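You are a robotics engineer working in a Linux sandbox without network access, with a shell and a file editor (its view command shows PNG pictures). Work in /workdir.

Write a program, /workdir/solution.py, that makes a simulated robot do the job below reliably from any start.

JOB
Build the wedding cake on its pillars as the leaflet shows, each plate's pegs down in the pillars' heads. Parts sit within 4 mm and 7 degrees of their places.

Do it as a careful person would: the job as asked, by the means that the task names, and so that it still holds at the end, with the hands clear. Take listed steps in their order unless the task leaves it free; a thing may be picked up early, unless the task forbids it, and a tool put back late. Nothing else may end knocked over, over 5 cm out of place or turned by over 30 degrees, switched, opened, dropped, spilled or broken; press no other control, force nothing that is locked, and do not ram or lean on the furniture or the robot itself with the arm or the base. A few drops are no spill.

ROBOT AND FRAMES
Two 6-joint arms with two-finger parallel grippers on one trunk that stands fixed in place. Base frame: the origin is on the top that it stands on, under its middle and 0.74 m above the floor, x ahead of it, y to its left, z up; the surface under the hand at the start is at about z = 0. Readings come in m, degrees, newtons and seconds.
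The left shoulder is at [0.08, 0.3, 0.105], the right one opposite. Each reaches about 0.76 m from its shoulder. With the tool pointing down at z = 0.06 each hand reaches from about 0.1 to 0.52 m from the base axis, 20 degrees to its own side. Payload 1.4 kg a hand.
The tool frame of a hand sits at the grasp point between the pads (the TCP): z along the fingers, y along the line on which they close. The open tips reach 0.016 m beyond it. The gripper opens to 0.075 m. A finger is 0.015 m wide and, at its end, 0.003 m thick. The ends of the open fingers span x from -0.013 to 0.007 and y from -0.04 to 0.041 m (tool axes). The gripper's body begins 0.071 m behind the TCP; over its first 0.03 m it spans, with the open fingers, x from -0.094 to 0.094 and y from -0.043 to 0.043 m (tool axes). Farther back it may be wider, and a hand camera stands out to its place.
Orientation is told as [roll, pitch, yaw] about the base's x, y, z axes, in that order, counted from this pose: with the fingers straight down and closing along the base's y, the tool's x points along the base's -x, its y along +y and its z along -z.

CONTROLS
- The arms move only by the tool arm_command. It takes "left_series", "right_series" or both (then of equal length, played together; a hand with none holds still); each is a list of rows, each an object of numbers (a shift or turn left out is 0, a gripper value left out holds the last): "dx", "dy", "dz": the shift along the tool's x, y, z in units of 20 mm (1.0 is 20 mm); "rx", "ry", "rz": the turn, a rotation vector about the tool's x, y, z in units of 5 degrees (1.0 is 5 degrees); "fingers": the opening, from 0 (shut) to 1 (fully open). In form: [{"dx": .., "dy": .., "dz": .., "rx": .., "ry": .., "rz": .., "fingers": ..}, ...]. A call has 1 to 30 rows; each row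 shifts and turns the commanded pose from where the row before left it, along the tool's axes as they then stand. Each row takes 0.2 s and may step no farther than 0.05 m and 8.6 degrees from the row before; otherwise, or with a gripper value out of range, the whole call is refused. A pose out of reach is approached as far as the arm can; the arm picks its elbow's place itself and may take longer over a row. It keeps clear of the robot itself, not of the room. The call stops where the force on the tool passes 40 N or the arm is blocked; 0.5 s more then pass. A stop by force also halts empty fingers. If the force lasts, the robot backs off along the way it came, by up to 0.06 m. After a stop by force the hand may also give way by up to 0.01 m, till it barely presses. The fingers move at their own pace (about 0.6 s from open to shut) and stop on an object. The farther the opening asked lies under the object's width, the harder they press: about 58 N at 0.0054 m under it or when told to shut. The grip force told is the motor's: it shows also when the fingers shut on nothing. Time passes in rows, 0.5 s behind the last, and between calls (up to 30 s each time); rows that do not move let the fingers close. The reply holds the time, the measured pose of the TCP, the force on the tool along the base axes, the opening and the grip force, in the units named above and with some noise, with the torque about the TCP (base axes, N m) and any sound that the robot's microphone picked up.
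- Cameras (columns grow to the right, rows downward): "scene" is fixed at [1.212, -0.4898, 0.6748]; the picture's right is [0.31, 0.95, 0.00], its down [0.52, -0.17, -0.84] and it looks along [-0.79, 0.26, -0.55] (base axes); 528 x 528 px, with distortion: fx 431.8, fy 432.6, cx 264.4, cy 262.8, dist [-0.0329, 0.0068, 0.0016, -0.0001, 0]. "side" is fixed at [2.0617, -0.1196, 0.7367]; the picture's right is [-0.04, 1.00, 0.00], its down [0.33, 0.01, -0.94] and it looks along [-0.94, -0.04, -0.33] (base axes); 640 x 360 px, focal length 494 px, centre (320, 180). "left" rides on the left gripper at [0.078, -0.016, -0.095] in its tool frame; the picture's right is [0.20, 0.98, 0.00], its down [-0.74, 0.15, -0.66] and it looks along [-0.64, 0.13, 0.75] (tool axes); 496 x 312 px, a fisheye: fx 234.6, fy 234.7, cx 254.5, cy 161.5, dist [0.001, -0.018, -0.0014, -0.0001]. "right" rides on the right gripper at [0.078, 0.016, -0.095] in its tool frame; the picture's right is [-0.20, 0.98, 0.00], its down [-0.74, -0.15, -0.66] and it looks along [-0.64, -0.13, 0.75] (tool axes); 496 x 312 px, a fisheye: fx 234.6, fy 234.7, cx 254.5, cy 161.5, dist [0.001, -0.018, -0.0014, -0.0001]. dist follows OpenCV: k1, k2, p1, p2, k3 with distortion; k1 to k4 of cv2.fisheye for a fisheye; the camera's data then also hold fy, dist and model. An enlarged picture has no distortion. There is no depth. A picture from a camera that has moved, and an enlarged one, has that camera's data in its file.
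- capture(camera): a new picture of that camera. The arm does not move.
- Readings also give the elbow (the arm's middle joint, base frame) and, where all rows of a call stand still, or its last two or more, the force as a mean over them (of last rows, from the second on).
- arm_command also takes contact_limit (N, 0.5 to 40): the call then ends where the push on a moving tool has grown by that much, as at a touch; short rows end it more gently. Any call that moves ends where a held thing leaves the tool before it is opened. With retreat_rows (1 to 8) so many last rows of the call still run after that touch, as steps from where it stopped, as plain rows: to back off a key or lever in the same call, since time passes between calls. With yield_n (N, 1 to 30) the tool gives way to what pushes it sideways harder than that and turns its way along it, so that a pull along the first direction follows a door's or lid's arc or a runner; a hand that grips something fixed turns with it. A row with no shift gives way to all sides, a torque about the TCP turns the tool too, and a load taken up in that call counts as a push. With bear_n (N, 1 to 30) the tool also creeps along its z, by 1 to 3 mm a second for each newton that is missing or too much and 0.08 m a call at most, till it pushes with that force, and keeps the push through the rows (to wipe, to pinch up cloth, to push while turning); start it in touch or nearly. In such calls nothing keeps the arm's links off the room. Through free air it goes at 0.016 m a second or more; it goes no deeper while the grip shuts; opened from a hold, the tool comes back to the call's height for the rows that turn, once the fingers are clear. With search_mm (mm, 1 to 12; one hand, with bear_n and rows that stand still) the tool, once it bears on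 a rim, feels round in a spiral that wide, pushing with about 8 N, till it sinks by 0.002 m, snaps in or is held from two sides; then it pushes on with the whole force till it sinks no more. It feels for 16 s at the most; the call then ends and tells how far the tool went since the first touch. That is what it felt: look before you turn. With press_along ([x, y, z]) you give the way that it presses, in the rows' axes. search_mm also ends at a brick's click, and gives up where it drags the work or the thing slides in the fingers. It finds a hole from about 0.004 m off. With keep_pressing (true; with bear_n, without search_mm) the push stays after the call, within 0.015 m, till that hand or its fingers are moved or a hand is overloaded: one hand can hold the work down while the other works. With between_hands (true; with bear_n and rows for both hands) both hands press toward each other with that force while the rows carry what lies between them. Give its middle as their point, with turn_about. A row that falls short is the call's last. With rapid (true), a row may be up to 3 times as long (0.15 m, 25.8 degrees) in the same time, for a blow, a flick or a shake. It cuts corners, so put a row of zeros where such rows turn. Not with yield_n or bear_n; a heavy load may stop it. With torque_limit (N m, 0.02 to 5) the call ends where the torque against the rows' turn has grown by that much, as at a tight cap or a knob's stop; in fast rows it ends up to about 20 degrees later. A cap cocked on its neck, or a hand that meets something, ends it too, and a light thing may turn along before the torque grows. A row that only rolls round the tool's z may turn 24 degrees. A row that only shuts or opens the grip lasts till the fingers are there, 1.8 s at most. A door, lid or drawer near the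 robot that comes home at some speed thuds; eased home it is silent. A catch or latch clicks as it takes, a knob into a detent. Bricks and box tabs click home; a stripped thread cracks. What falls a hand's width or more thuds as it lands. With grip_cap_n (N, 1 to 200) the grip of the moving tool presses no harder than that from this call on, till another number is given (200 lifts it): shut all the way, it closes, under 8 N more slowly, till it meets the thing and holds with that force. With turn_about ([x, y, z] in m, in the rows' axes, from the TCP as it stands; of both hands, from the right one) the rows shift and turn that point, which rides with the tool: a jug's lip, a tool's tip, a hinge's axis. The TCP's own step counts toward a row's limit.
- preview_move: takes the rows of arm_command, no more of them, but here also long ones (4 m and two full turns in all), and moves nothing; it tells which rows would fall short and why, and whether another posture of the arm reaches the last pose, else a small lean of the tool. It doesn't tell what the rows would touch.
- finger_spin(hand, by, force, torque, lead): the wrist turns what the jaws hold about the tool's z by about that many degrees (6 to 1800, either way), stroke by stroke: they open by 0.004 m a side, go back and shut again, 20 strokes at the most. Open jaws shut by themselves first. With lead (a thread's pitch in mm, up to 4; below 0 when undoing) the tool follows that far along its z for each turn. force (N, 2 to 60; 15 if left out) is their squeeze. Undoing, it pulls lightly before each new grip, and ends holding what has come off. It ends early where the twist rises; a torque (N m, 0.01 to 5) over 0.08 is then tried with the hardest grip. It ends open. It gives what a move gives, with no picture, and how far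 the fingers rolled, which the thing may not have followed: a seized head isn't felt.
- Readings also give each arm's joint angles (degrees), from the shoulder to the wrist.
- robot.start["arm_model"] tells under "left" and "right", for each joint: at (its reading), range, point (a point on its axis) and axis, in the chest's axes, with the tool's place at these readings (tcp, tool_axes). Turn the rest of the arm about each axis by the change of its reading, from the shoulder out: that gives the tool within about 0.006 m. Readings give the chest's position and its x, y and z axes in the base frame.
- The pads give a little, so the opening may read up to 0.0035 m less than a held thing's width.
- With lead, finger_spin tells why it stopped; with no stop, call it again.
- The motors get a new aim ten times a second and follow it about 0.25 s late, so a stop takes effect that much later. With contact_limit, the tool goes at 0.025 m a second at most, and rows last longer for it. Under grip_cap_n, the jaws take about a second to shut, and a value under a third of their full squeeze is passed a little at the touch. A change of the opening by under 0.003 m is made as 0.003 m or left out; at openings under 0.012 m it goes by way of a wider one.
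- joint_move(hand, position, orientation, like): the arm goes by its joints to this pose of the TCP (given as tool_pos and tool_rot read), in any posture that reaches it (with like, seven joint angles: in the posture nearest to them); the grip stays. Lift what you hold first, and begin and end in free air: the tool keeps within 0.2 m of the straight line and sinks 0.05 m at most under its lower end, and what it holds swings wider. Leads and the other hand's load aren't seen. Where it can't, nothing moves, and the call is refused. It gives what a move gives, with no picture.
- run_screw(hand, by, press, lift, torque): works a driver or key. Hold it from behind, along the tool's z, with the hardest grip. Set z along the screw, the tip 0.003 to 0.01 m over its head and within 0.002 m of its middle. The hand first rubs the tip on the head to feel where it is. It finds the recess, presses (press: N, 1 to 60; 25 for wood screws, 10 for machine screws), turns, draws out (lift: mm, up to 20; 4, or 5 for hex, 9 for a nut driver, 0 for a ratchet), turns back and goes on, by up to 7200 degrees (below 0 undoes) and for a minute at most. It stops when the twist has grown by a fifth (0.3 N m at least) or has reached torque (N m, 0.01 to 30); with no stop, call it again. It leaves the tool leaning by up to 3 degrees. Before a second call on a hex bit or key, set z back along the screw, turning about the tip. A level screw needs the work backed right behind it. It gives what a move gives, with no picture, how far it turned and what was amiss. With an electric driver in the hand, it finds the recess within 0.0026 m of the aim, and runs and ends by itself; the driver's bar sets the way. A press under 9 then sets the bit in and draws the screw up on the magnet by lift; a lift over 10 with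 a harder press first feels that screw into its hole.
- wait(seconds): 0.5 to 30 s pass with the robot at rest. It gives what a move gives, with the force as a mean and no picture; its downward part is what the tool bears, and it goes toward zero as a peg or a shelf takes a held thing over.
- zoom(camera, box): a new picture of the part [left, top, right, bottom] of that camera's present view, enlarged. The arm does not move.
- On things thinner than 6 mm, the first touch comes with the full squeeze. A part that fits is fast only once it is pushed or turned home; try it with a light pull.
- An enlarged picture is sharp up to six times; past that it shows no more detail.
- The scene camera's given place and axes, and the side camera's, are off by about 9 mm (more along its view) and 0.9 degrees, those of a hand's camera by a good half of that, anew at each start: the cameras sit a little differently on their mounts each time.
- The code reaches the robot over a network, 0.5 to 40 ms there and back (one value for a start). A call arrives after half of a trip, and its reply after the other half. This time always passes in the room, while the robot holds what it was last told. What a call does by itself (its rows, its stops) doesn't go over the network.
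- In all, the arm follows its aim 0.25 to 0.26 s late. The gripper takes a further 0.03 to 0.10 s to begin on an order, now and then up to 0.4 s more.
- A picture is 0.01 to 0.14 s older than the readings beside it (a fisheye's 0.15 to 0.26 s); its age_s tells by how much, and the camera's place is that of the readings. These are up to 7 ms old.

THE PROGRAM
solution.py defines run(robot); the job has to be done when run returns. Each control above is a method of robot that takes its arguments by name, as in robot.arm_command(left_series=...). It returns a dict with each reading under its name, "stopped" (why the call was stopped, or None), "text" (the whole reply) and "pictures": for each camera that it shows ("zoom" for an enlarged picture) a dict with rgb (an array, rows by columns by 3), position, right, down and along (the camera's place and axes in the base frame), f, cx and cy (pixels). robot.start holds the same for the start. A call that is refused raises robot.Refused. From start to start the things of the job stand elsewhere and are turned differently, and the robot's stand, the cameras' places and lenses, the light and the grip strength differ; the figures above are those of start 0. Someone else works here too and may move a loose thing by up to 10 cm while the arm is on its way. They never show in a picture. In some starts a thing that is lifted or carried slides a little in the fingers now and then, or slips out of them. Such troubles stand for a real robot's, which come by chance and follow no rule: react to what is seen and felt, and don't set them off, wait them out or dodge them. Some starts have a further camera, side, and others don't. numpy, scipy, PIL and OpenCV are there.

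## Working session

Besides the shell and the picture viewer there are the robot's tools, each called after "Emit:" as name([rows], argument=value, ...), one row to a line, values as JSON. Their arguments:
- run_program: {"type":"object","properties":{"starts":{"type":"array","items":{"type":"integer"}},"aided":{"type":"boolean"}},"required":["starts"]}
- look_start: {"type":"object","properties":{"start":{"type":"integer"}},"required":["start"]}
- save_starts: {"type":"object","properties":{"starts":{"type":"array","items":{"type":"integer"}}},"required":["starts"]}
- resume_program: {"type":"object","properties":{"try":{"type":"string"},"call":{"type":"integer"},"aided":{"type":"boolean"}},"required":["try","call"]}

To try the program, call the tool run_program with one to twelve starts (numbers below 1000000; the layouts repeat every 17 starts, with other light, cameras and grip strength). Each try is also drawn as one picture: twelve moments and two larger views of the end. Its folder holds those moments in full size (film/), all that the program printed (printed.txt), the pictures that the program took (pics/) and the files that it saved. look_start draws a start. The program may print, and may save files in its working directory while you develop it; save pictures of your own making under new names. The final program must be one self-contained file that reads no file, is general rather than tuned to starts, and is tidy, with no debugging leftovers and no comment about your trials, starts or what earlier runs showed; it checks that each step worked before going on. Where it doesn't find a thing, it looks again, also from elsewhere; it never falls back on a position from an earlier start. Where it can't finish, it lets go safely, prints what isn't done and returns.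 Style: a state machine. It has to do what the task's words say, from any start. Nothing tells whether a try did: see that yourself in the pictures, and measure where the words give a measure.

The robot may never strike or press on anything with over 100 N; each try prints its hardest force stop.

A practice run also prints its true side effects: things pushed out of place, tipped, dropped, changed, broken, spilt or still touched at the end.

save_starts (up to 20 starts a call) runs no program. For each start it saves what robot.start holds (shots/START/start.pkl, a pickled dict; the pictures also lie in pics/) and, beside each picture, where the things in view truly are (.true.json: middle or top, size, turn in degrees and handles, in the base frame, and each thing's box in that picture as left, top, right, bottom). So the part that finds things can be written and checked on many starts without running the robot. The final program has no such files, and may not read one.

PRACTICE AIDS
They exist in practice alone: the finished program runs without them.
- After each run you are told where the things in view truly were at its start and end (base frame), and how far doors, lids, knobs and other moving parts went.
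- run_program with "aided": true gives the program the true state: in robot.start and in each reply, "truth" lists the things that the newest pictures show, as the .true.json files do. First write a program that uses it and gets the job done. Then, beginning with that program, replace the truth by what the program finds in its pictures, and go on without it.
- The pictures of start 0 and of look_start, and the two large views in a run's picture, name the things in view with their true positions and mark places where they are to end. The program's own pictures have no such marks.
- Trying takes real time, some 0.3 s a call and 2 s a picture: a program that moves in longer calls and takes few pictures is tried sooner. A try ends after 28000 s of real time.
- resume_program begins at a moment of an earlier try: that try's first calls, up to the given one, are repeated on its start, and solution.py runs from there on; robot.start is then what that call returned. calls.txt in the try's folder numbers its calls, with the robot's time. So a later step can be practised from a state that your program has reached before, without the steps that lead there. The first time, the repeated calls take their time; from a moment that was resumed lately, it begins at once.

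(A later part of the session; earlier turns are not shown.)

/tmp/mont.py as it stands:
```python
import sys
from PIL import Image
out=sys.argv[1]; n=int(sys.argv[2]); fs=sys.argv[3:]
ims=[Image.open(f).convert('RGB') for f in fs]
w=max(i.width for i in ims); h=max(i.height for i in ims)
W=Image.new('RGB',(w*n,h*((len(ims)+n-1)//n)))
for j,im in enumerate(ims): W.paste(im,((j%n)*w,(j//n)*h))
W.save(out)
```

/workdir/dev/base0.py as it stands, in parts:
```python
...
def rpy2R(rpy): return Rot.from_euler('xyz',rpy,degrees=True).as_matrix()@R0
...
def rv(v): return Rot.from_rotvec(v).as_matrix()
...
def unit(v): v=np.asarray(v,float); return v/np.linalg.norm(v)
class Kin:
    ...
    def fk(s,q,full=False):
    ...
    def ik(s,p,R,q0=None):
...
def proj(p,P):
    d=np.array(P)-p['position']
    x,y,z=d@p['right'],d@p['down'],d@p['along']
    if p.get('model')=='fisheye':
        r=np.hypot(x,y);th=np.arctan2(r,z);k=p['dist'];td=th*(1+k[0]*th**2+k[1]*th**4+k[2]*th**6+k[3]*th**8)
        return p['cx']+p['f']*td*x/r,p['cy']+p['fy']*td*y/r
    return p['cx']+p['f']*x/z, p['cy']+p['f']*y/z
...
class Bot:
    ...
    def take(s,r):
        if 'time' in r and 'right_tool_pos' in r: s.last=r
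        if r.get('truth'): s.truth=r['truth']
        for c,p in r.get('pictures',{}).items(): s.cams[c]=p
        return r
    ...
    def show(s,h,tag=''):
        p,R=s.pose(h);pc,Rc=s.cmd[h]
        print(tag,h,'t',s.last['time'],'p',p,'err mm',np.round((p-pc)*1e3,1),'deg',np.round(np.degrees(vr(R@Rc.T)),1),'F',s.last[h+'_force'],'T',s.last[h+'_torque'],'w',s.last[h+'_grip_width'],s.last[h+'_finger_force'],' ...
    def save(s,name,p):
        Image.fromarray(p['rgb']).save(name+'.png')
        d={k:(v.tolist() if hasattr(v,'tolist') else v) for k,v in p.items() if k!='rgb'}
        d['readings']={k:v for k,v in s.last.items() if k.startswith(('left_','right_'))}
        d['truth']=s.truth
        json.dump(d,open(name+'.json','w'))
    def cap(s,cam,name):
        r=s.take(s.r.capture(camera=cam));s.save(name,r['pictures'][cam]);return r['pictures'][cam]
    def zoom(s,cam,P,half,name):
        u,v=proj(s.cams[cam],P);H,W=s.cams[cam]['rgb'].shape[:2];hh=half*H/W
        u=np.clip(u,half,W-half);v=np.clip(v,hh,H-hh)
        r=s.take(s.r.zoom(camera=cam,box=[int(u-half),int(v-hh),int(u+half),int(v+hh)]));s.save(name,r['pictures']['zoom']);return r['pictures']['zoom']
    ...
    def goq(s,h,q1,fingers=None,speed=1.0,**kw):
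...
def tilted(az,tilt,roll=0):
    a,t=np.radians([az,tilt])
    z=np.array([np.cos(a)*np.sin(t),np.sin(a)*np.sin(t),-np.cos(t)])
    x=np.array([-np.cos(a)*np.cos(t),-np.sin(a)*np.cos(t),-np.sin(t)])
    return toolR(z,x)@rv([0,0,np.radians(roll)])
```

Emit:
run_program(starts=[16], aided=true)

```text
start 16: the program ran to its end; ended at 44 s after 48 calls; force stops 0; side effects: none; picture: runs/005_start16/film.png
truly, at the start (base frame, m): bottom cake tier middle [0.395, -0.109, 0.036], turned 137.0 degrees; middle cake tier middle [0.605, -0.301, 0.034], turned 141.0 degrees; top cake tier middle [0.428, -0.364, 0.031], turned 135.0 degrees; tall cake pillar middle [0.301, 0.037, 0.048], turned -28.0 degrees; tall cake pillar middle [0.248, 0.066, 0.048], turned -28.0 degrees; tall cake pillar middle [0.195, 0.094, 0.048], turned -28.0 degrees; short cake pillar middle [0.329, 0.09, 0.04], turned -28.0 degrees; short cake pillar middle [0.277, 0.118, 0.04], turned -28.0 degrees; short cake pillar middle [0.224, 0.147, 0.04], turned -28.0 degrees; rose posy middle [0.149, -0.146, 0.04], turned -52.0 degrees; heart topper middle [0.093, -0.076, 0.048], turned 128.0 degrees; pillar block middle [0.262, 0.092, 0.016], turned 152.0 degrees; leaflet middle [0.347, -0.611, 0.133], turned 141.0 degrees; trimmings block middle [0.121, -0.111, 0.016], turned 128.0 degrees
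truly, at the end (base frame, m): bottom cake tier middle [0.395, -0.109, 0.036], turned 137.0 degrees; middle cake tier middle [0.605, -0.301, 0.034], turned 141.0 degrees; top cake tier middle [0.428, -0.364, 0.031], turned 135.0 degrees; tall cake pillar middle [0.301, 0.037, 0.048], turned -28.0 degrees; tall cake pillar middle [0.248, 0.066, 0.048], turned -28.0 degrees; tall cake pillar middle [0.195, 0.094, 0.048], turned -28.0 degrees; short cake pillar middle [0.329, 0.09, 0.04], turned -28.0 degrees; short cake pillar middle [0.277, 0.118, 0.04], turned -28.0 degrees; short cake pillar middle [0.224, 0.147, 0.04], turned -28.0 degrees; rose posy middle [0.149, -0.146, 0.04], turned -52.0 degrees; heart topper middle [0.093, -0.076, 0.048], turned 128.0 degrees; leaflet middle [0.347, -0.611, 0.133], turned 141.0 degrees; pillar block middle [0.262, 0.092, 0.016], turned 152.0 degrees
 right t 2.0 p [ 0.4178 -0.301   0.2972] err mm [-2.2 -1.  -2.8] deg [-0.1  0.3 -0.1] F [-1.9, 0.7, -3.2] T [-0.01, -0.03, -0.02] w 0.0749 0.1 q [-0.2, -8.4, 0.0, 83.7, 55.0, 90.0, -0.1]
y 6.214401791231836e-07 [ 17.  -6. 102.  -6.  30. -23.]
 right t 7.9 p [ 0.4198 -0.0487  0.3609] err mm [-0.2  1.3  0.9] deg [-0.2  0.2 -0.2] F [-0.4, -0.3, 0.3] T [0.01, 0.01, -0.03] w 0.0749 0.1 q [17.1, -5.6, 0.0, 101.4, -5.3, 30.7, -23.6]
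 right t 10.9 p [ 0.4201 -0.049   0.3607] err mm [0.1 1.  0.7] deg [-0.2  0.3 -0.1] F [-2.4, -0.7, -2.3] T [-0.01, -0.01, -0.04] w 0.0108 0.0 q [17.0, -5.4, 0.0, 101.3, -5.3, 30.3, -23.6]
y2 0.13818790698740605 [ 13.   3. 113. -26.  27. 118.]
x 4.877959177055863e-09 [ 12.   5.  97. -12.  26.  67.]
 right t 16.1 p [ 0.4193 -0.0499  0.3585] err mm [-0.7  0.1 -1.5] deg [-0.2 -0.4 -0.3] F [-2.1, 0.3, -1.5] T [0.01, -0.04, -0.03] w 0.0749 0.1 q [12.4, 4.8, 0.0, 97.0, -11.5, 26.0, 66.1]
 right t 19.1 p [ 0.4195 -0.0501  0.3583] err mm [-0.5 -0.1 -1.7] deg [-0.2 -0.   0.1] F [-1.0, -0.1, -0.7] T [0.03, -0.02, -0.01] w 0.0113 0.0 q [12.3, 5.1, 0.0, 96.7, -11.4, 25.5, 66.2]
x2 1.629525788807089e-08 [  19.  -10.  119.  -19.   32. -113.]
 right t 26.6 p [ 0.4199 -0.0495  0.3599] err mm [-0.1  0.5 -0.1] deg [-0.1  0.1 -0.1] F [0.4, 0.8, 0.9] T [-0.01, 0.03, -0.02] w 0.0746 0.1 q [19.2, -10.1, 0.0, 118.9, -18.6, 32.5, -113.3]
 right t 29.6 p [ 0.4195 -0.049   0.3601] err mm [-0.5  1.   0.1] deg [-0.1  0.1 -0.1] F [0.0, 0.6, -0.1] T [0.0, 0.04, -0.02] w 0.011 0.0 q [19.3, -10.2, 0.0, 118.9, -18.6, 32.6, -113.2]
 right t 35.4 p [ 0.4204 -0.2994  0.3009] err mm [0.4 0.6 0.9] deg [-0.1  0.1  0.2] F [3.7, 0.2, 3.2] T [0.03, 0.05, 0.11] w 0.0749 0.1 q [0.1, -7.7, 0.0, 82.4, 55.4, 90.0, -0.2]
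 right t 37.9 p [ 0.4203 -0.4204  0.2705] err mm [ 0.3 -0.4  0.5] deg [-0.1 -0.1  0.2] F [-4.2, -1.5, -4.8] T [0.03, -0.09, 0.14] w 0.0749 0.0 q [-4.6, 0.7, 0.0, 82.2, 57.9, 132.4, 39.5]
 left t 41.3 p [0.5501 0.15   0.1115] err mm [ 0.1 -0.   1.5] deg [-0.   0.1  0.1] F [-5.7, 1.3, -2.0] T [0.04, -0.08, 0.11] w 0.0749 0.0 q [14.0, 20.9, 0.0, 94.6, 15.8, 77.9, -10.3]
 left t 43.4 p [ 0.6195 -0.0207  0.0369] err mm [-0.5 -0.7  1.9] deg [-0.  -0.2  0.1] F [-12.4, 4.4, 0.0] T [-0.02, -0.07, 0.0] w 0.0749 0.0 q [22.2, 56.4, 0.0, 59.8, 9.7, 53.2, -23.6]
```

```bash
cd /workdir/runs/005_start16; python3 /tmp/mont.py /tmp/a.png 3 g_y_100.png g_x_100.png g_x2_100.png g_y_15.png g_x_15.png g_x2_15.png;  python3 /tmp/mont.py /tmp/b.png 3 l_*.png ll_*.png; python3 /tmp/mont.py /tmp/c.png 3 lf?.png
```

```text
(no output)
```

View /tmp/a.png

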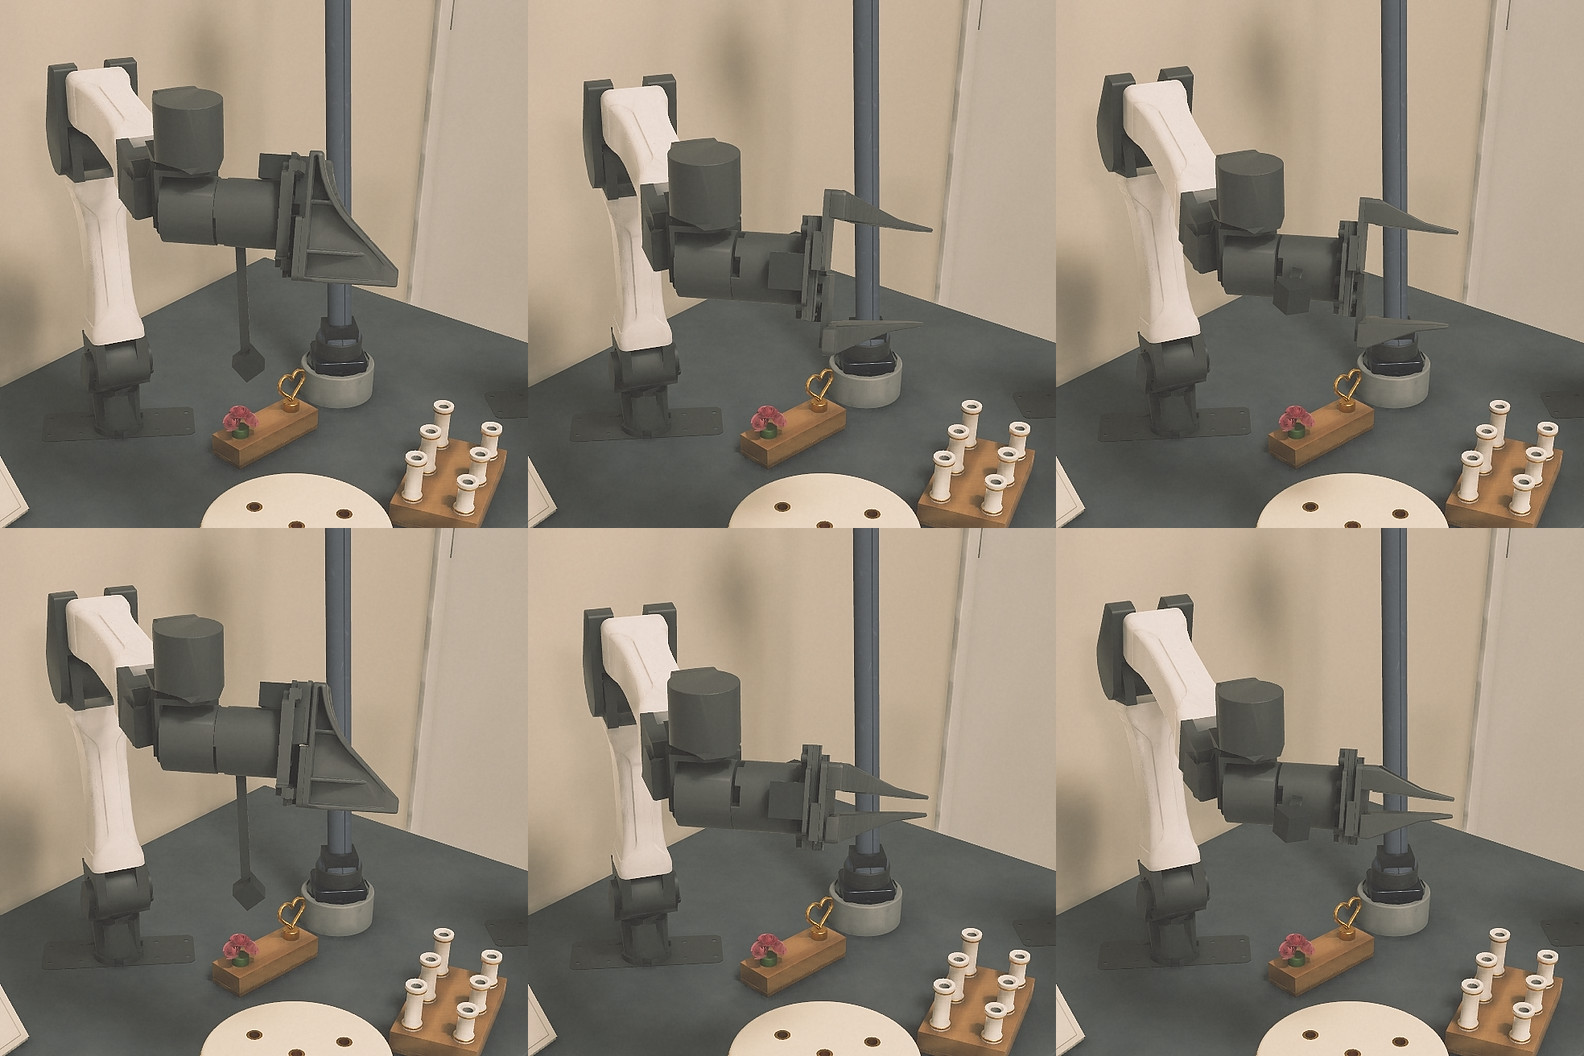

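View /tmp/b.png

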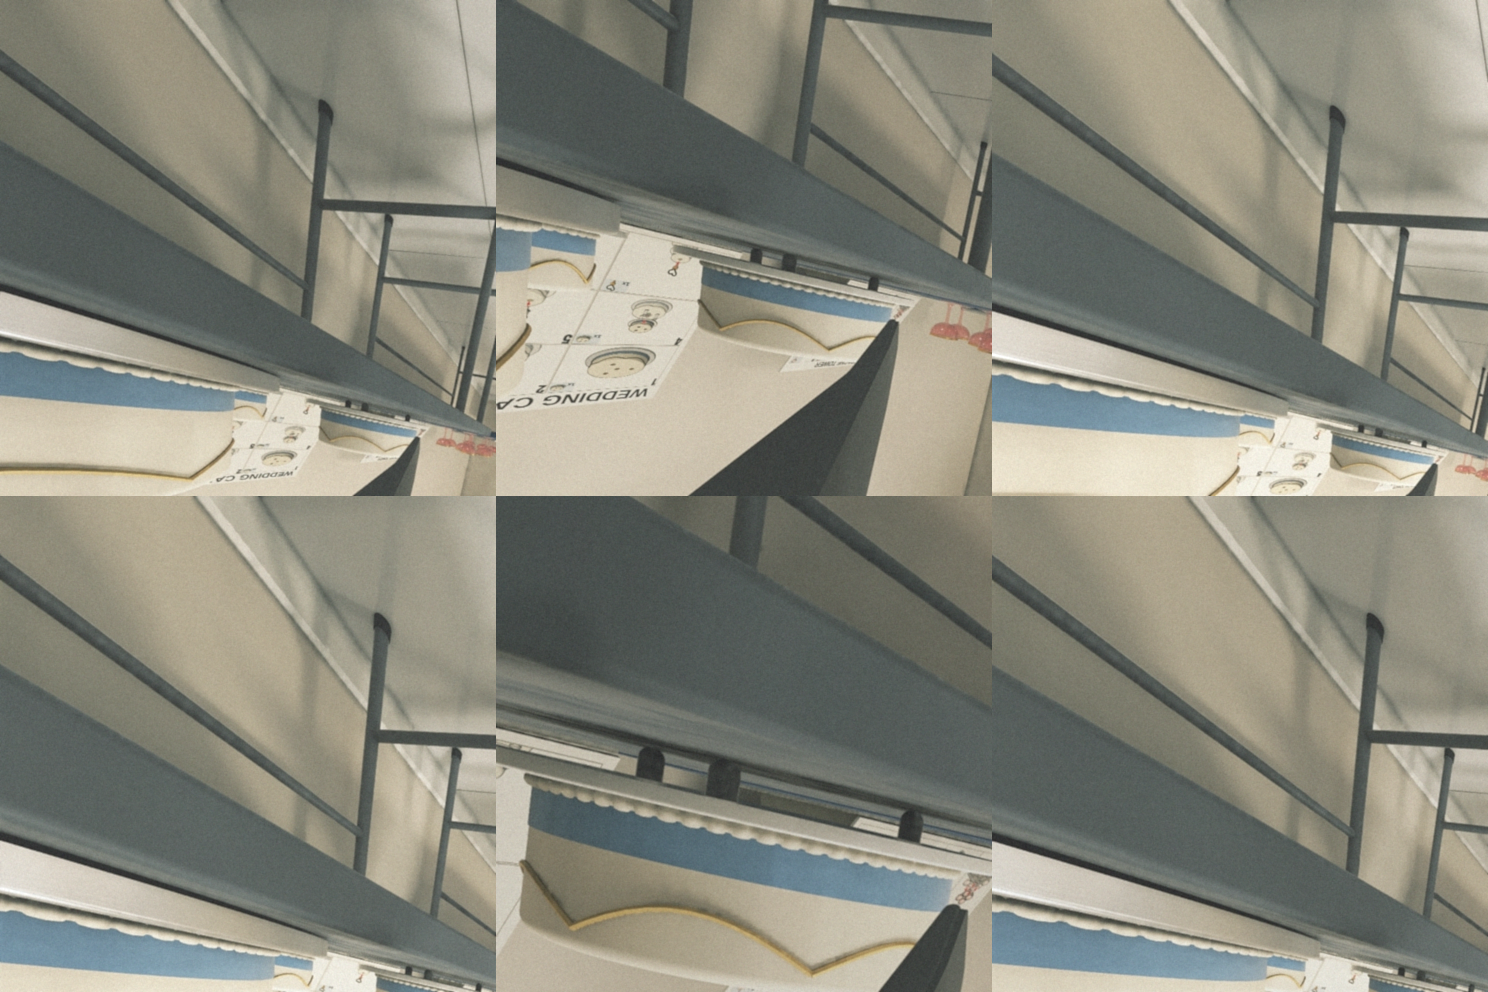

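View /tmp/c.png

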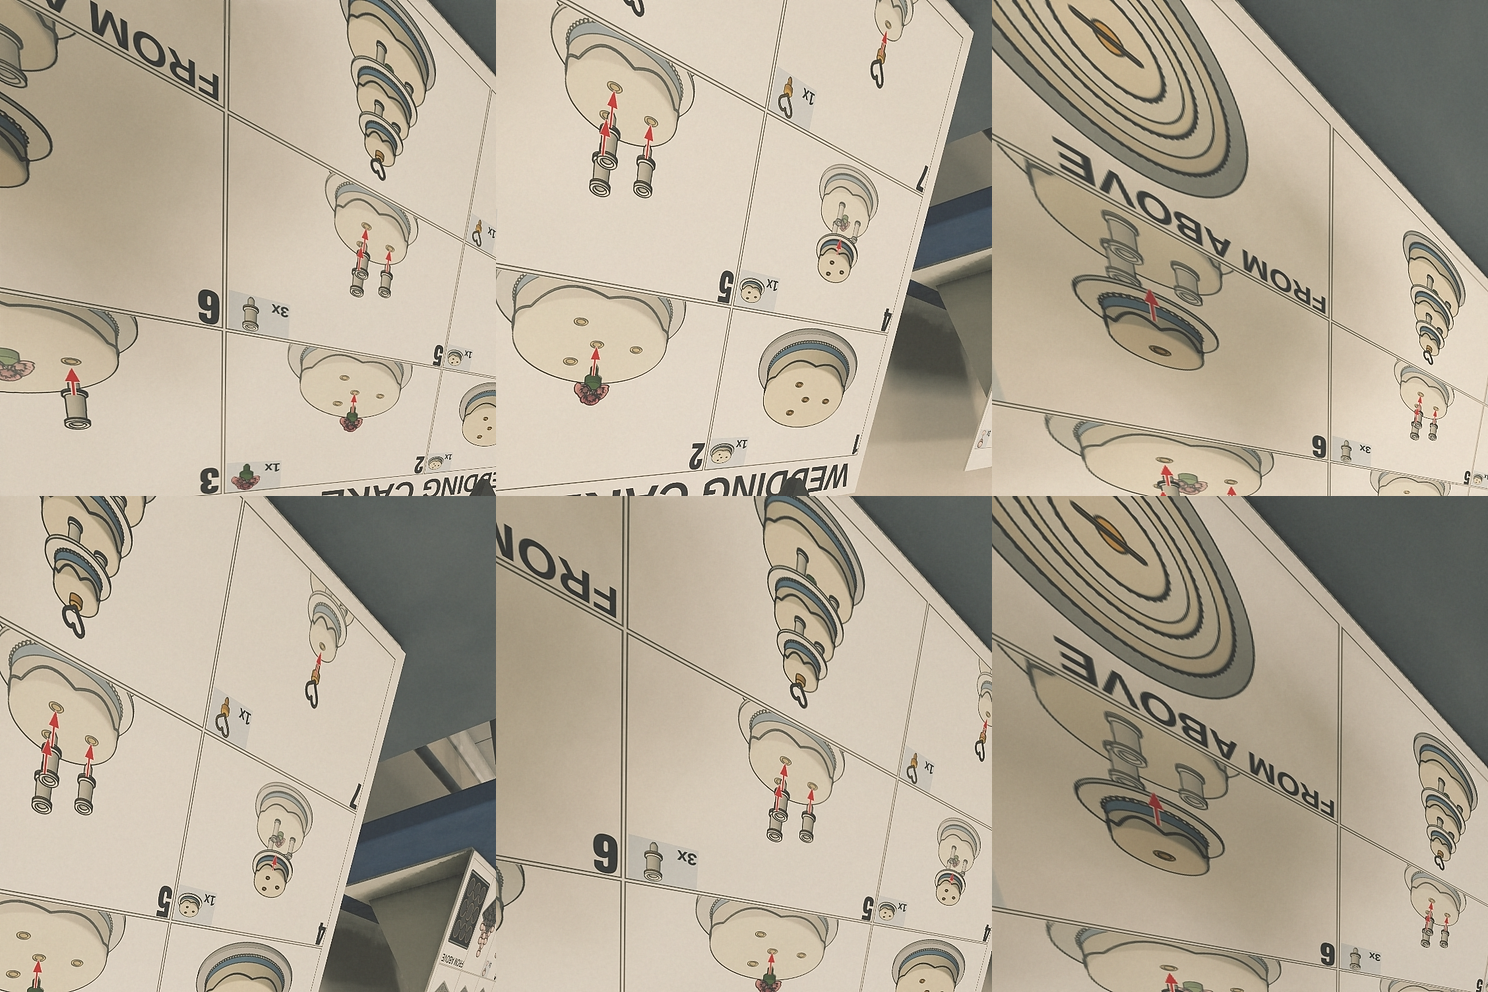

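```bash
cd /workdir/runs/005_start16; cat > /workdir/dev/dl.py <<'E'
import sys; sys.path.insert(0,'/workdir/dev')
from base0 import *
np.set_printoptions(precision=4,suppress=True,linewidth=200)
def load(n):
    n=n[:-4] if n.endswith('.png') else n
    d=json.load(open(n+'.json'))
    for k in ('position','right','down','along','dist'):
        if k in d: d[k]=np.array(d[k])
    d['rgb']=np.array(Image.open(n+'.png').convert('RGB'));return d
E
cat > /tmp/a.py <<'E'
import sys; sys.path.insert(0,'/workdir/dev')
from dl import *
l=load('l0');print({k:v for k,v in l.items() if k not in('rgb','truth','readings')})
for n in ('bottom','middle','top'):
    c=[t for t in l['truth'] if t['name'].startswith(n)]
    if c: print(n,proj(l,c[0]['centre']))
    for pre in ('l_','ll_'):
        z=load(pre+n);print({k:v for k,v in z.items() if k not in('rgb','truth','readings')})
        d=z['along']+z['right']*(248-z['cx'])/z['f']+z['down']*(248-z['cy'])/z['f']
        print('  centre at',proj(l,z['position']+d))
out=[]
for n,ax in (('g_y_100',(2,0)),('g_x_100',(2,1)),('g_x_15',(2,1)),('gg_y_15',(2,0)),('gg_x_15',(2,1)),('gg_x2_15',(2,1))):
    p=load(n);P=np.array(p['readings']['right_tool_pos']);R=rpy2R(p['readings']['right_tool_rot'])
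    res=0.0005 if n.startswith('g_') else 0.0002
    N=640
    a,bb=np.meshgrid((np.arange(N)-N*0.875)*res,(np.arange(N)-N/2)*res)
    off=np.zeros(3) if ax[1]==0 or not n.startswith('g_') else R[:,0]*-0.044
    W=P+off+a[...,None]*R[:,ax[0]]+bb[...,None]*R[:,ax[1]]
    u,v=proj(p,W)
    im=cv2.remap(p['rgb'],u.astype('f4'),v.astype('f4'),cv2.INTER_CUBIC)
    im=(255*(im/255.)**0.6).astype('u1')
    st=int(0.02/res) if n.startswith('g_') else int(0.01/res)
    for k in range(-20,20):
        cv2.line(im,(int(N*.875+k*st),0),(int(N*.875+k*st),N),(255,0,0) if k==0 else (0,160,255),1);cv2.line(im,(0,N//2+k*st),(N,N//2+k*st),(255,0,0) if k==0 else (0,160,255),1)
    out.append(im)
Image.fromarray(np.vstack([np.hstack(out[:3]),np.hstack(out[3:])])).save('/tmp/a.png')
E
python3 /tmp/a.py
```

```text
{'position': array([0.5541, 0.0812, 0.0133]), 'right': array([ 0.8469,  0.5014, -0.1767]), 'down': array([0.038 , 0.2745, 0.9609]), 'along': array([ 0.5303, -0.8206,  0.2135]), 'f': 234.6, 'cx': 254.5, 'cy': 161.5, 'fy': 234.7, 'dist': array([ 0.001 , -0.018 , -0.0014, -0.0001]), 'model': 'fisheye', 'age_s': 0.218}
bottom (np.float64(-22.678060252877458), np.float64(118.33573855448927))
{'position': array([0.5543, 0.0814, 0.0134]), 'right': array([ 0.8469,  0.5017, -0.1764]), 'down': array([0.0374, 0.2748, 0.9608]), 'along': array([ 0.5305, -0.8203,  0.214 ]), 'f': 220.9, 'cx': 473.5, 'cy': 473.5, 'age_s': 0.214}
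  centre at (np.float64(97.10204532476396), np.float64(3.958525073038629))
{'position': array([0.5543, 0.0813, 0.0136]), 'right': array([ 0.8469,  0.5016, -0.1762]), 'down': array([0.0371, 0.2749, 0.9608]), 'along': array([ 0.5303, -0.8203,  0.2142]), 'f': 259.5, 'cx': 556.4, 'cy': 556.4, 'age_s': 0.227}
  centre at (np.float64(86.77715718562206), np.float64(-6.372668377573547))
middle (np.float64(158.67838049544974), np.float64(109.16176898116655))
{'position': array([0.5543, 0.0813, 0.0136]), 'right': array([ 0.847 ,  0.5016, -0.1762]), 'down': array([0.0371, 0.2749, 0.9608]), 'along': array([ 0.5303, -0.8203,  0.2143]), 'f': 435.3, 'cx': 508.0, 'cy': 392.8, 'age_s': 0.227}
  centre at (np.float64(131.92215994515192), np.float64(93.34421924823641))
{'position': array([0.5543, 0.0813, 0.0136]), 'right': array([ 0.847 ,  0.5016, -0.1762]), 'down': array([0.0371, 0.2749, 0.9608]), 'along': array([ 0.5303, -0.8203,  0.2143]), 'f': 966.3, 'cx': 704.7, 'cy': 572.1, 'age_s': 0.227}
  centre at (np.float64(154.20453606529895), np.float64(90.44429364014084))
top (np.float64(64.8447589020621), np.float64(98.85666077461951))
{'position': array([0.5543, 0.0813, 0.0136]), 'right': array([ 0.847 ,  0.5016, -0.1762]), 'down': array([0.0371, 0.2749, 0.9608]), 'along': array([ 0.5303, -0.8203,  0.2143]), 'f': 234.4, 'cx': 502.5, 'cy': 502.5, 'age_s': 0.207}
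  centre at (np.float64(92.78209293972705), np.float64(-0.31945667729186766))
{'position': array([0.5543, 0.0813, 0.0136]), 'right': array([ 0.847 ,  0.5016, -0.1761]), 'down': array([0.0371, 0.2749, 0.9608]), 'along': array([ 0.5303, -0.8203,  0.2143]), 'f': 260.0, 'cx': 557.4, 'cy': 557.4, 'age_s': 0.22}
  centre at (np.float64(86.67950399040106), np.float64(-6.460048885089776))
```

View /tmp/a.png

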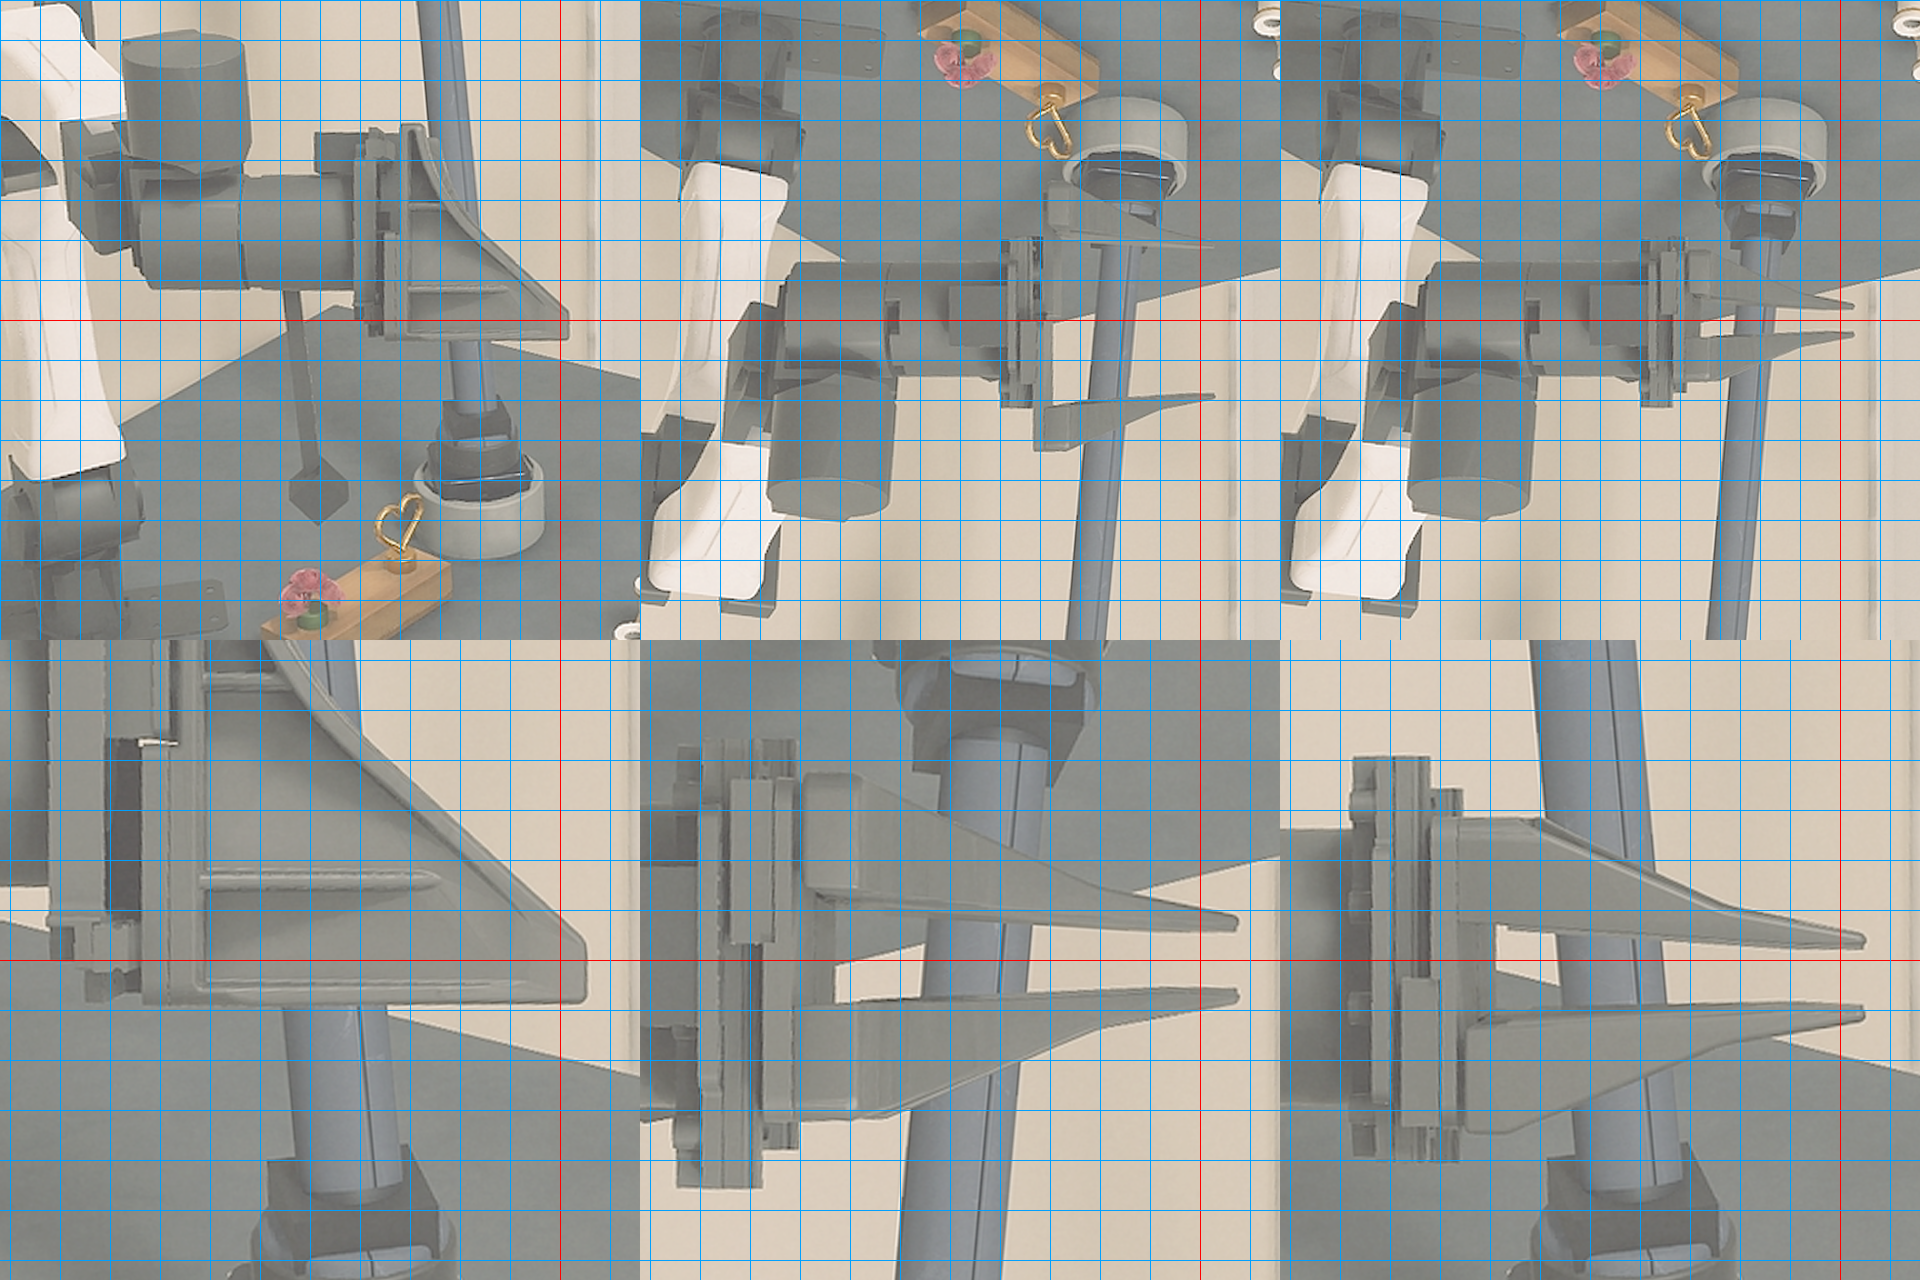

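```bash
cd /workdir/dev; cat >> base0.py <<'E'
def campose(h,p,R):
    sy=1 if h=='right' else -1
    return p+R@[0.078,0.016*sy,-0.095], R@unit([-0.64,-0.13*sy,0.75])
def viewpose(h,target,dist,az,elev,roll=0):
    sy=1 if h=='right' else -1
    A=unit([-0.64,-0.13*sy,0.75]);Rr=unit([-0.2*sy,0.98,0]);Rr=unit(Rr-A*(A@Rr));C=np.c_[Rr,np.cross(A,Rr),A]
    a,e=np.radians([az,elev]);al=np.array([np.cos(a)*np.cos(e),np.sin(a)*np.cos(e),-np.sin(e)])
    r=unit(np.cross([0,0,1.],al));W=np.c_[r,np.cross(al,r),al]@rv([0,0,np.radians(roll)])
    R=W@C.T;c=np.array(target)-al*dist
    return c-R@[0.078,0.016*sy,-0.095],R
E
cat > e3.py <<'E'
def plan(b,T):
    rng=np.random.default_rng(1)
    c=np.array(T['bottom cake tier']['centre'])*[1,1,1.6]
    out=[]
    for h,N in (('right',26),('left',10)):
        n=0
        while n<N:
            az=rng.uniform(-20,80) if h=='right' else rng.uniform(-90,-20)
            R=tilted(az,rng.uniform(0,80),rng.choice([0,0,90,-90])+rng.uniform(-20,20))
            p=np.array([rng.uniform(.2,.55),rng.uniform(-.35,.1) if h=='right' else rng.uniform(-.1,.15),rng.uniform(.15,.3)])
            cp,al=campose(h,p,R);d=c-cp
            if cp[2]<0.19 or not .2<np.linalg.norm(d)<.4 or unit(d)@al<np.cos(np.radians(30)) or unit(d)@al>np.cos(np.radians(14)): continue
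            if (R.T@unit(d))[0]>-0.45: pass
            else: continue
            if (p+R@[-.09,0,-.08])[2]<0.17: continue
            q,e=b.kin[h].ik(p,R)
            if e>1e-4 or np.min(np.minimum(q-b.kin[h].rng[:,0],b.kin[h].rng[:,1]-q))<0.1: continue
            if abs(q[4]-np.pi/2)>0.9: continue
            out.append((h,q));n+=1
    return out
def run(robot):
    b=Bot(robot)
    T={t['name']:t for t in b.truth}
    P=plan(b,T)
    home={h:b.kin[h].ik(np.array([0.42,s*0.3,0.30]),tilted(0,50))[0] for h,s in (('left',1),('right',-1))}
    b.goq('right',home['right']);b.goq('left',home['left'])
    for n,h in (('bottom cake tier',60),('middle cake tier',50),('top cake tier',44),('pillar block',44),('trimmings block',44)):
        b.zoom('scene',T[n]['centre'],h,'s_'+n.split()[0])
    prev='right'
    for i,(h,q) in enumerate(P):
        if h!=prev: b.goq(prev,home[prev]);prev=h
        qq=q.copy();qq[1]-=0.2;qq[2]-=0.1
        q0=b.q(h);q0[1]-=0.2;q0[2]-=0.1
        b.goq(h,q0);b.goq(h,qq);b.goq(h,q)
        b.take(robot.wait(seconds=0.5));b.show(h,i)
        b.cap(h,'f%02d'%i);b.zoom(h,T['bottom cake tier']['centre'],110,'z%02d'%i)
        if i in (3,8):
            for j in range(6):
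                for sgn in (1,-1):
                    qq=q.copy();qq[j]+=sgn*0.05;b.goq(h,qq);b.goq(h,q);b.take(robot.wait(seconds=0.5));b.show(h,i)
                    b.zoom(h,T['bottom cake tier']['centre'],110,'y%02d_%d_%d'%(i,j,sgn>0))
E
cat > k3.py <<'E'
from base0 import *
exec(open('e3.py').read())
s=pickle.load(open('../shots/16/start.pkl','rb'))
class R_: start=s
b=Bot(R_)
T={t['name']:t for t in json.load(open('../shots/16/pics/000_scene.true.json'))['things']}
import time;t=time.time()
for h,q in plan(b,T):
    p,R=b.kin[h].fk(q);print(h,np.degrees(q).round(),p.round(3),campose(h,p,R)[0].round(3))
print(time.time()-t)
E
python3 k3.py;  cat base0.py e3.py > ../solution.py
```

```text
right [22. 16. 82. 63. 83. 89.] [ 0.427 -0.087  0.16 ] [ 0.384 -0.032  0.262]
right [ 2.  8. 77. 78. 52. 13.] [ 0.37  -0.181  0.243] [ 0.274 -0.216  0.314]
right [ 24.  15.  77.  73.  83. -29.] [ 0.39  -0.158  0.168] [ 0.315 -0.228  0.237]
right [ 36.  -6.  93.  68. 102.  16.] [ 0.312 -0.142  0.203] [ 0.199 -0.156  0.251]
right [ 42. -31. 109.  65. 106. 104.] [ 0.26  -0.127  0.249] [ 0.185 -0.066  0.326]
right [ 29. -11. 100.  76. 101.  54.] [ 0.283 -0.176  0.187] [ 0.194 -0.122  0.255]
right [  19.  -22.  106.   67.   70. -107.] [ 0.325 -0.188  0.223] [ 0.34  -0.296  0.282]
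right [ 58. -12. 107.  50. 100.  33.] [ 0.237 -0.031  0.181] [ 0.126 -0.072  0.217]
right [ 13.  -1.  97.  68.  62. -45.] [ 0.342 -0.183  0.17 ] [ 0.282 -0.283  0.212]
right [ 26. -25. 107.  61.  85.  -5.] [ 0.283 -0.182  0.219] [ 0.174 -0.232  0.248]
right [ 30. -13. 105.  65.  74. -34.] [ 0.28  -0.146  0.176] [ 0.222 -0.244  0.224]
right [  2. -13. 108.  57.  58. -57.] [ 0.359 -0.236  0.181] [ 0.288 -0.336  0.2  ]
right [ 10. -23. 130.  16.  58.  72.] [ 0.358 -0.124  0.22 ] [ 0.249 -0.126  0.278]
right [ 52. -10.  92.  67. 101.  30.] [ 0.253 -0.069  0.228] [ 0.14 -0.1   0.27]
right [ 26. -11.  92.  77.  96.  30.] [ 0.289 -0.181  0.222] [ 0.182 -0.165  0.282]
right [46.  1. 92. 67. 87.  5.] [ 0.269 -0.064  0.174] [ 0.183 -0.127  0.239]
right [ 37.  11.  78.  72. 103.  37.] [ 0.354 -0.09   0.185] [ 0.246 -0.073  0.243]
right [42.  8. 77. 74. 95.  6.] [ 0.32  -0.077  0.206] [ 0.221 -0.124  0.265]
right [ 56. -13. 122.  34. 125. -38.] [ 0.326 -0.115  0.162] [ 0.24  -0.198  0.197]
right [ 50.   8.  82.  81.  98. -40.] [ 0.295 -0.099  0.19 ] [ 0.259 -0.18   0.276]
right [ 15. -59. 157.  12.  77.  98.] [ 0.29  -0.156  0.197] [ 0.185 -0.13   0.258]
right [ 45. -10. 108.  46. 105.  13.] [ 0.317 -0.09   0.171] [ 0.201 -0.125  0.196]
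right [  32.  -50.  134.   48.   87. -106.] [ 0.283 -0.2    0.208] [ 0.274 -0.305  0.273]
right [14. 11. 88. 66. 69. 49.] [ 0.379 -0.129  0.168] [ 0.306 -0.115  0.267]
right [ 18. -29. 118.  62.  65. -39.] [ 0.257 -0.19   0.179] [ 0.187 -0.29   0.206]
right [ 38.  -3.  97.  64.  95. -76.] [ 0.357 -0.139  0.187] [ 0.341 -0.233  0.267]
left [50.  1. 99. 31. 82.  4.] [ 0.315 -0.043  0.192] [0.23  0.047 0.199]
left [ 60.  -7.  91.  48. 108.  87.] [ 0.272 -0.048  0.286] [ 0.161 -0.064  0.34 ]
left [ 61.  -8. 107.  32.  84.  14.] [ 0.222 -0.05   0.192] [0.143 0.044 0.205]
left [ 51.  13.  87.  54.  90. -94.] [ 0.37  -0.018  0.164] [0.4   0.071 0.245]
left [ 78.  -9. 101.  64. 114. -66.] [0.222 0.034 0.218] [0.224 0.124 0.303]
left [ 44.  42.  38.  74.  76. -39.] [ 0.41  -0.063  0.169] [0.38  0.049 0.213]
left [ 62.  14.  82.  48. 103. -61.] [ 0.337 -0.064  0.2  ] [0.321 0.046 0.255]
left [ 49.  -3.  93.  49.  90. -11.] [0.315 0.02  0.218] [0.234 0.112 0.238]
left [ 20.   2. 101.  40.  43.  57.] [0.351 0.041 0.229] [0.268 0.091 0.306]
left [ 81.  -3. 129.   8. 139. -62.] [ 0.263 -0.009  0.153] [0.213 0.098 0.192]
1.6649293899536133
```

Emit:
run_program(starts=[16], aided=true)

```text
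start 16: the program ran to its end; ended at 301 s after 320 calls; force stops 0; side effects: none; picture: runs/006_start16/film.png
truly, at the start (base frame, m): bottom cake tier middle [0.395, -0.109, 0.036], turned 137.0 degrees; middle cake tier middle [0.605, -0.301, 0.034], turned 141.0 degrees; top cake tier middle [0.428, -0.364, 0.031], turned 135.0 degrees; tall cake pillar middle [0.301, 0.037, 0.048], turned -28.0 degrees; tall cake pillar middle [0.248, 0.066, 0.048], turned -28.0 degrees; tall cake pillar middle [0.195, 0.094, 0.048], turned -28.0 degrees; short cake pillar middle [0.329, 0.09, 0.04], turned -28.0 degrees; short cake pillar middle [0.277, 0.118, 0.04], turned -28.0 degrees; short cake pillar middle [0.224, 0.147, 0.04], turned -28.0 degrees; rose posy middle [0.149, -0.146, 0.04], turned -52.0 degrees; heart topper middle [0.093, -0.076, 0.048], turned 128.0 degrees; pillar block middle [0.262, 0.092, 0.016], turned 152.0 degrees; leaflet middle [0.347, -0.611, 0.133], turned 141.0 degrees; trimmings block middle [0.121, -0.111, 0.016], turned 128.0 degrees
truly, at the end (base frame, m): bottom cake tier middle [0.395, -0.109, 0.036], turned 137.0 degrees; middle cake tier middle [0.605, -0.301, 0.034], turned 141.0 degrees; top cake tier middle [0.428, -0.364, 0.031], turned 135.0 degrees; tall cake pillar middle [0.301, 0.037, 0.048], turned -28.0 degrees; tall cake pillar middle [0.248, 0.066, 0.048], turned -28.0 degrees; tall cake pillar middle [0.195, 0.094, 0.048], turned -28.0 degrees; short cake pillar middle [0.329, 0.09, 0.04], turned -28.0 degrees; short cake pillar middle [0.277, 0.118, 0.04], turned -28.0 degrees; short cake pillar middle [0.224, 0.147, 0.04], turned -28.0 degrees; rose posy middle [0.149, -0.146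, 0.04], turned -52.0 degrees; heart topper middle [0.093, -0.076, 0.048], turned 128.0 degrees; pillar block middle [0.262, 0.092, 0.016], turned 152.0 degrees; trimmings block middle [0.121, -0.111, 0.016], turned 128.0 degrees; leaflet middle [0.347, -0.611, 0.133], turned 141.0 degrees
 T [0.01, 0.02, 0.01] w 0.0749 0.1 q [25.3, 19.8, 0.0, 66.4, 83.4, 97.8, 46.8]
STOP None ['right hand out of reach, approached as far as the arm can: row 2 (row 2: joint 4 at its end (1 is at the shoulder); short by 0.013 m and 3.0 degrees)']
24 right t 225.8 p [ 0.2555 -0.198   0.1461] err mm [ -1.1  -7.5 -32.6] deg [-14.    9.3   2.5] F [-0.1, 1.0, 2.2] T [-0.05, -0.01, -0.02] w 0.0749 0.2 q [23.7, -18.1, 0.0, 114.5, 68.2, 75.4, -39.8]
25 right t 231.2 p [ 0.3518 -0.1419  0.1236] err mm [ -5.5  -2.6 -63. ] deg [-13.9   9.4   2.4] F [-0.6, -0.5, -0.9] T [0.04, 0.0, 0.01] w 0.0749 0.0 q [40.5, 8.4, 0.0, 98.0, 67.6, 99.3, -76.6]
26 left t 241.8 p [ 0.3164 -0.0398  0.1909] err mm [ 1.2  3.  -0.6] deg [-0.1  0.2  0.3] F [-2.1, 1.3, -1.4] T [0.0, -0.03, 0.03] w 0.0749 0.1 q [49.3, 1.1, 0.0, 99.5, 31.3, 81.6, 3.7]
27 left t 248.5 p [ 0.2682 -0.0443  0.2844] err mm [-3.6  3.2 -1.7] deg [-0.2  0.1 -0.2] F [-1.9, 1.1, -1.4] T [-0.01, -0.01, -0.02] w 0.0749 0.0 q [60.0, -8.1, 0.0, 92.5, 47.6, 107.6, 87.4]
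28 left t 255.2 p [ 0.2225 -0.0466  0.1921] err mm [ 0.2  3.7 -0.1] deg [ 0.  0. -0.] F [0.1, 0.3, 0.3] T [-0.02, 0.0, 0.0] w 0.0749 0.0 q [60.6, -8.2, 0.0, 108.0, 32.4, 83.6, 13.6]
29 left t 262.4 p [ 0.3668 -0.0146  0.1647] err mm [-3.5  3.1  0.4] deg [-0.1  0.1 -0. ] F [0.1, 0.0, 1.1] T [-0.01, -0.01, 0.01] w 0.0749 0.1 q [51.4, 12.4, 0.0, 87.7, 53.7, 89.9, -94.2]
30 left t 267.9 p [0.224  0.0391 0.2161] err mm [ 1.6  5.6 -2.1] deg [-0.   0.2  0. ] F [-1.3, 1.2, -1.4] T [-0.01, 0.04, -0.01] w 0.0749 0.0 q [77.6, -9.9, 0.0, 102.2, 64.0, 113.8, -66.3]
31 left t 273.7 p [ 0.41   -0.0555  0.1649] err mm [-0.5  7.2 -4.4] deg [ 0.1  0.3 -0.1] F [2.3, -3.4, 1.9] T [0.04, -0.01, 0.01] w 0.0749 0.0 q [43.7, 39.6, 0.0, 43.4, 71.3, 75.3, -39.7]
32 left t 279.4 p [ 0.3385 -0.0605  0.1981] err mm [ 1.9  3.3 -1.8] deg [-0.   0.3  0.1] F [-1.0, 0.5, 1.3] T [0.06, 0.01, 0.02] w 0.0749 0.0 q [61.8, 13.6, 0.0, 82.7, 47.5, 103.0, -61.3]
33 left t 285.6 p [0.3135 0.024  0.2168] err mm [-1.8  3.9 -1.4] deg [0.1 0.2 0.2] F [-0.3, -1.2, 0.6] T [0.01, 0.0, -0.03] w 0.0749 0.0 q [48.7, -3.4, 0.0, 93.8, 48.6, 89.9, -11.1]
34 left t 292.4 p [0.3486 0.048  0.2299] err mm [-2.6  6.9  0.7] deg [-0.   0.   0.1] F [-0.5, -0.7, 1.4] T [-0.02, 0.02, 0.0] w 0.0749 0.1 q [18.6, 1.5, 0.0, 101.3, 40.8, 42.7, 55.6]
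35 left t 301.1 p [ 0.2597 -0.0037  0.15  ] err mm [-3.   4.9 -3.4] deg [0.  0.4 0. ] F [0.3, -0.9, 1.4] T [-0.05, 0.05, -0.05] w 0.0749 0.2 q [81.3, -3.7, 0.0, 130.0, 8.1, 139.4, -61.7]
```

```bash
cd /workdir/runs; cd $(ls -d */ | tail -1); pwd; python3 /tmp/mont.py /tmp/a.png 4 z0[0-9].png z1[01].png; python3 /tmp/mont.py /tmp/b.png 3 s_*.png
```

```text
/workdir/runs/006_start16
```

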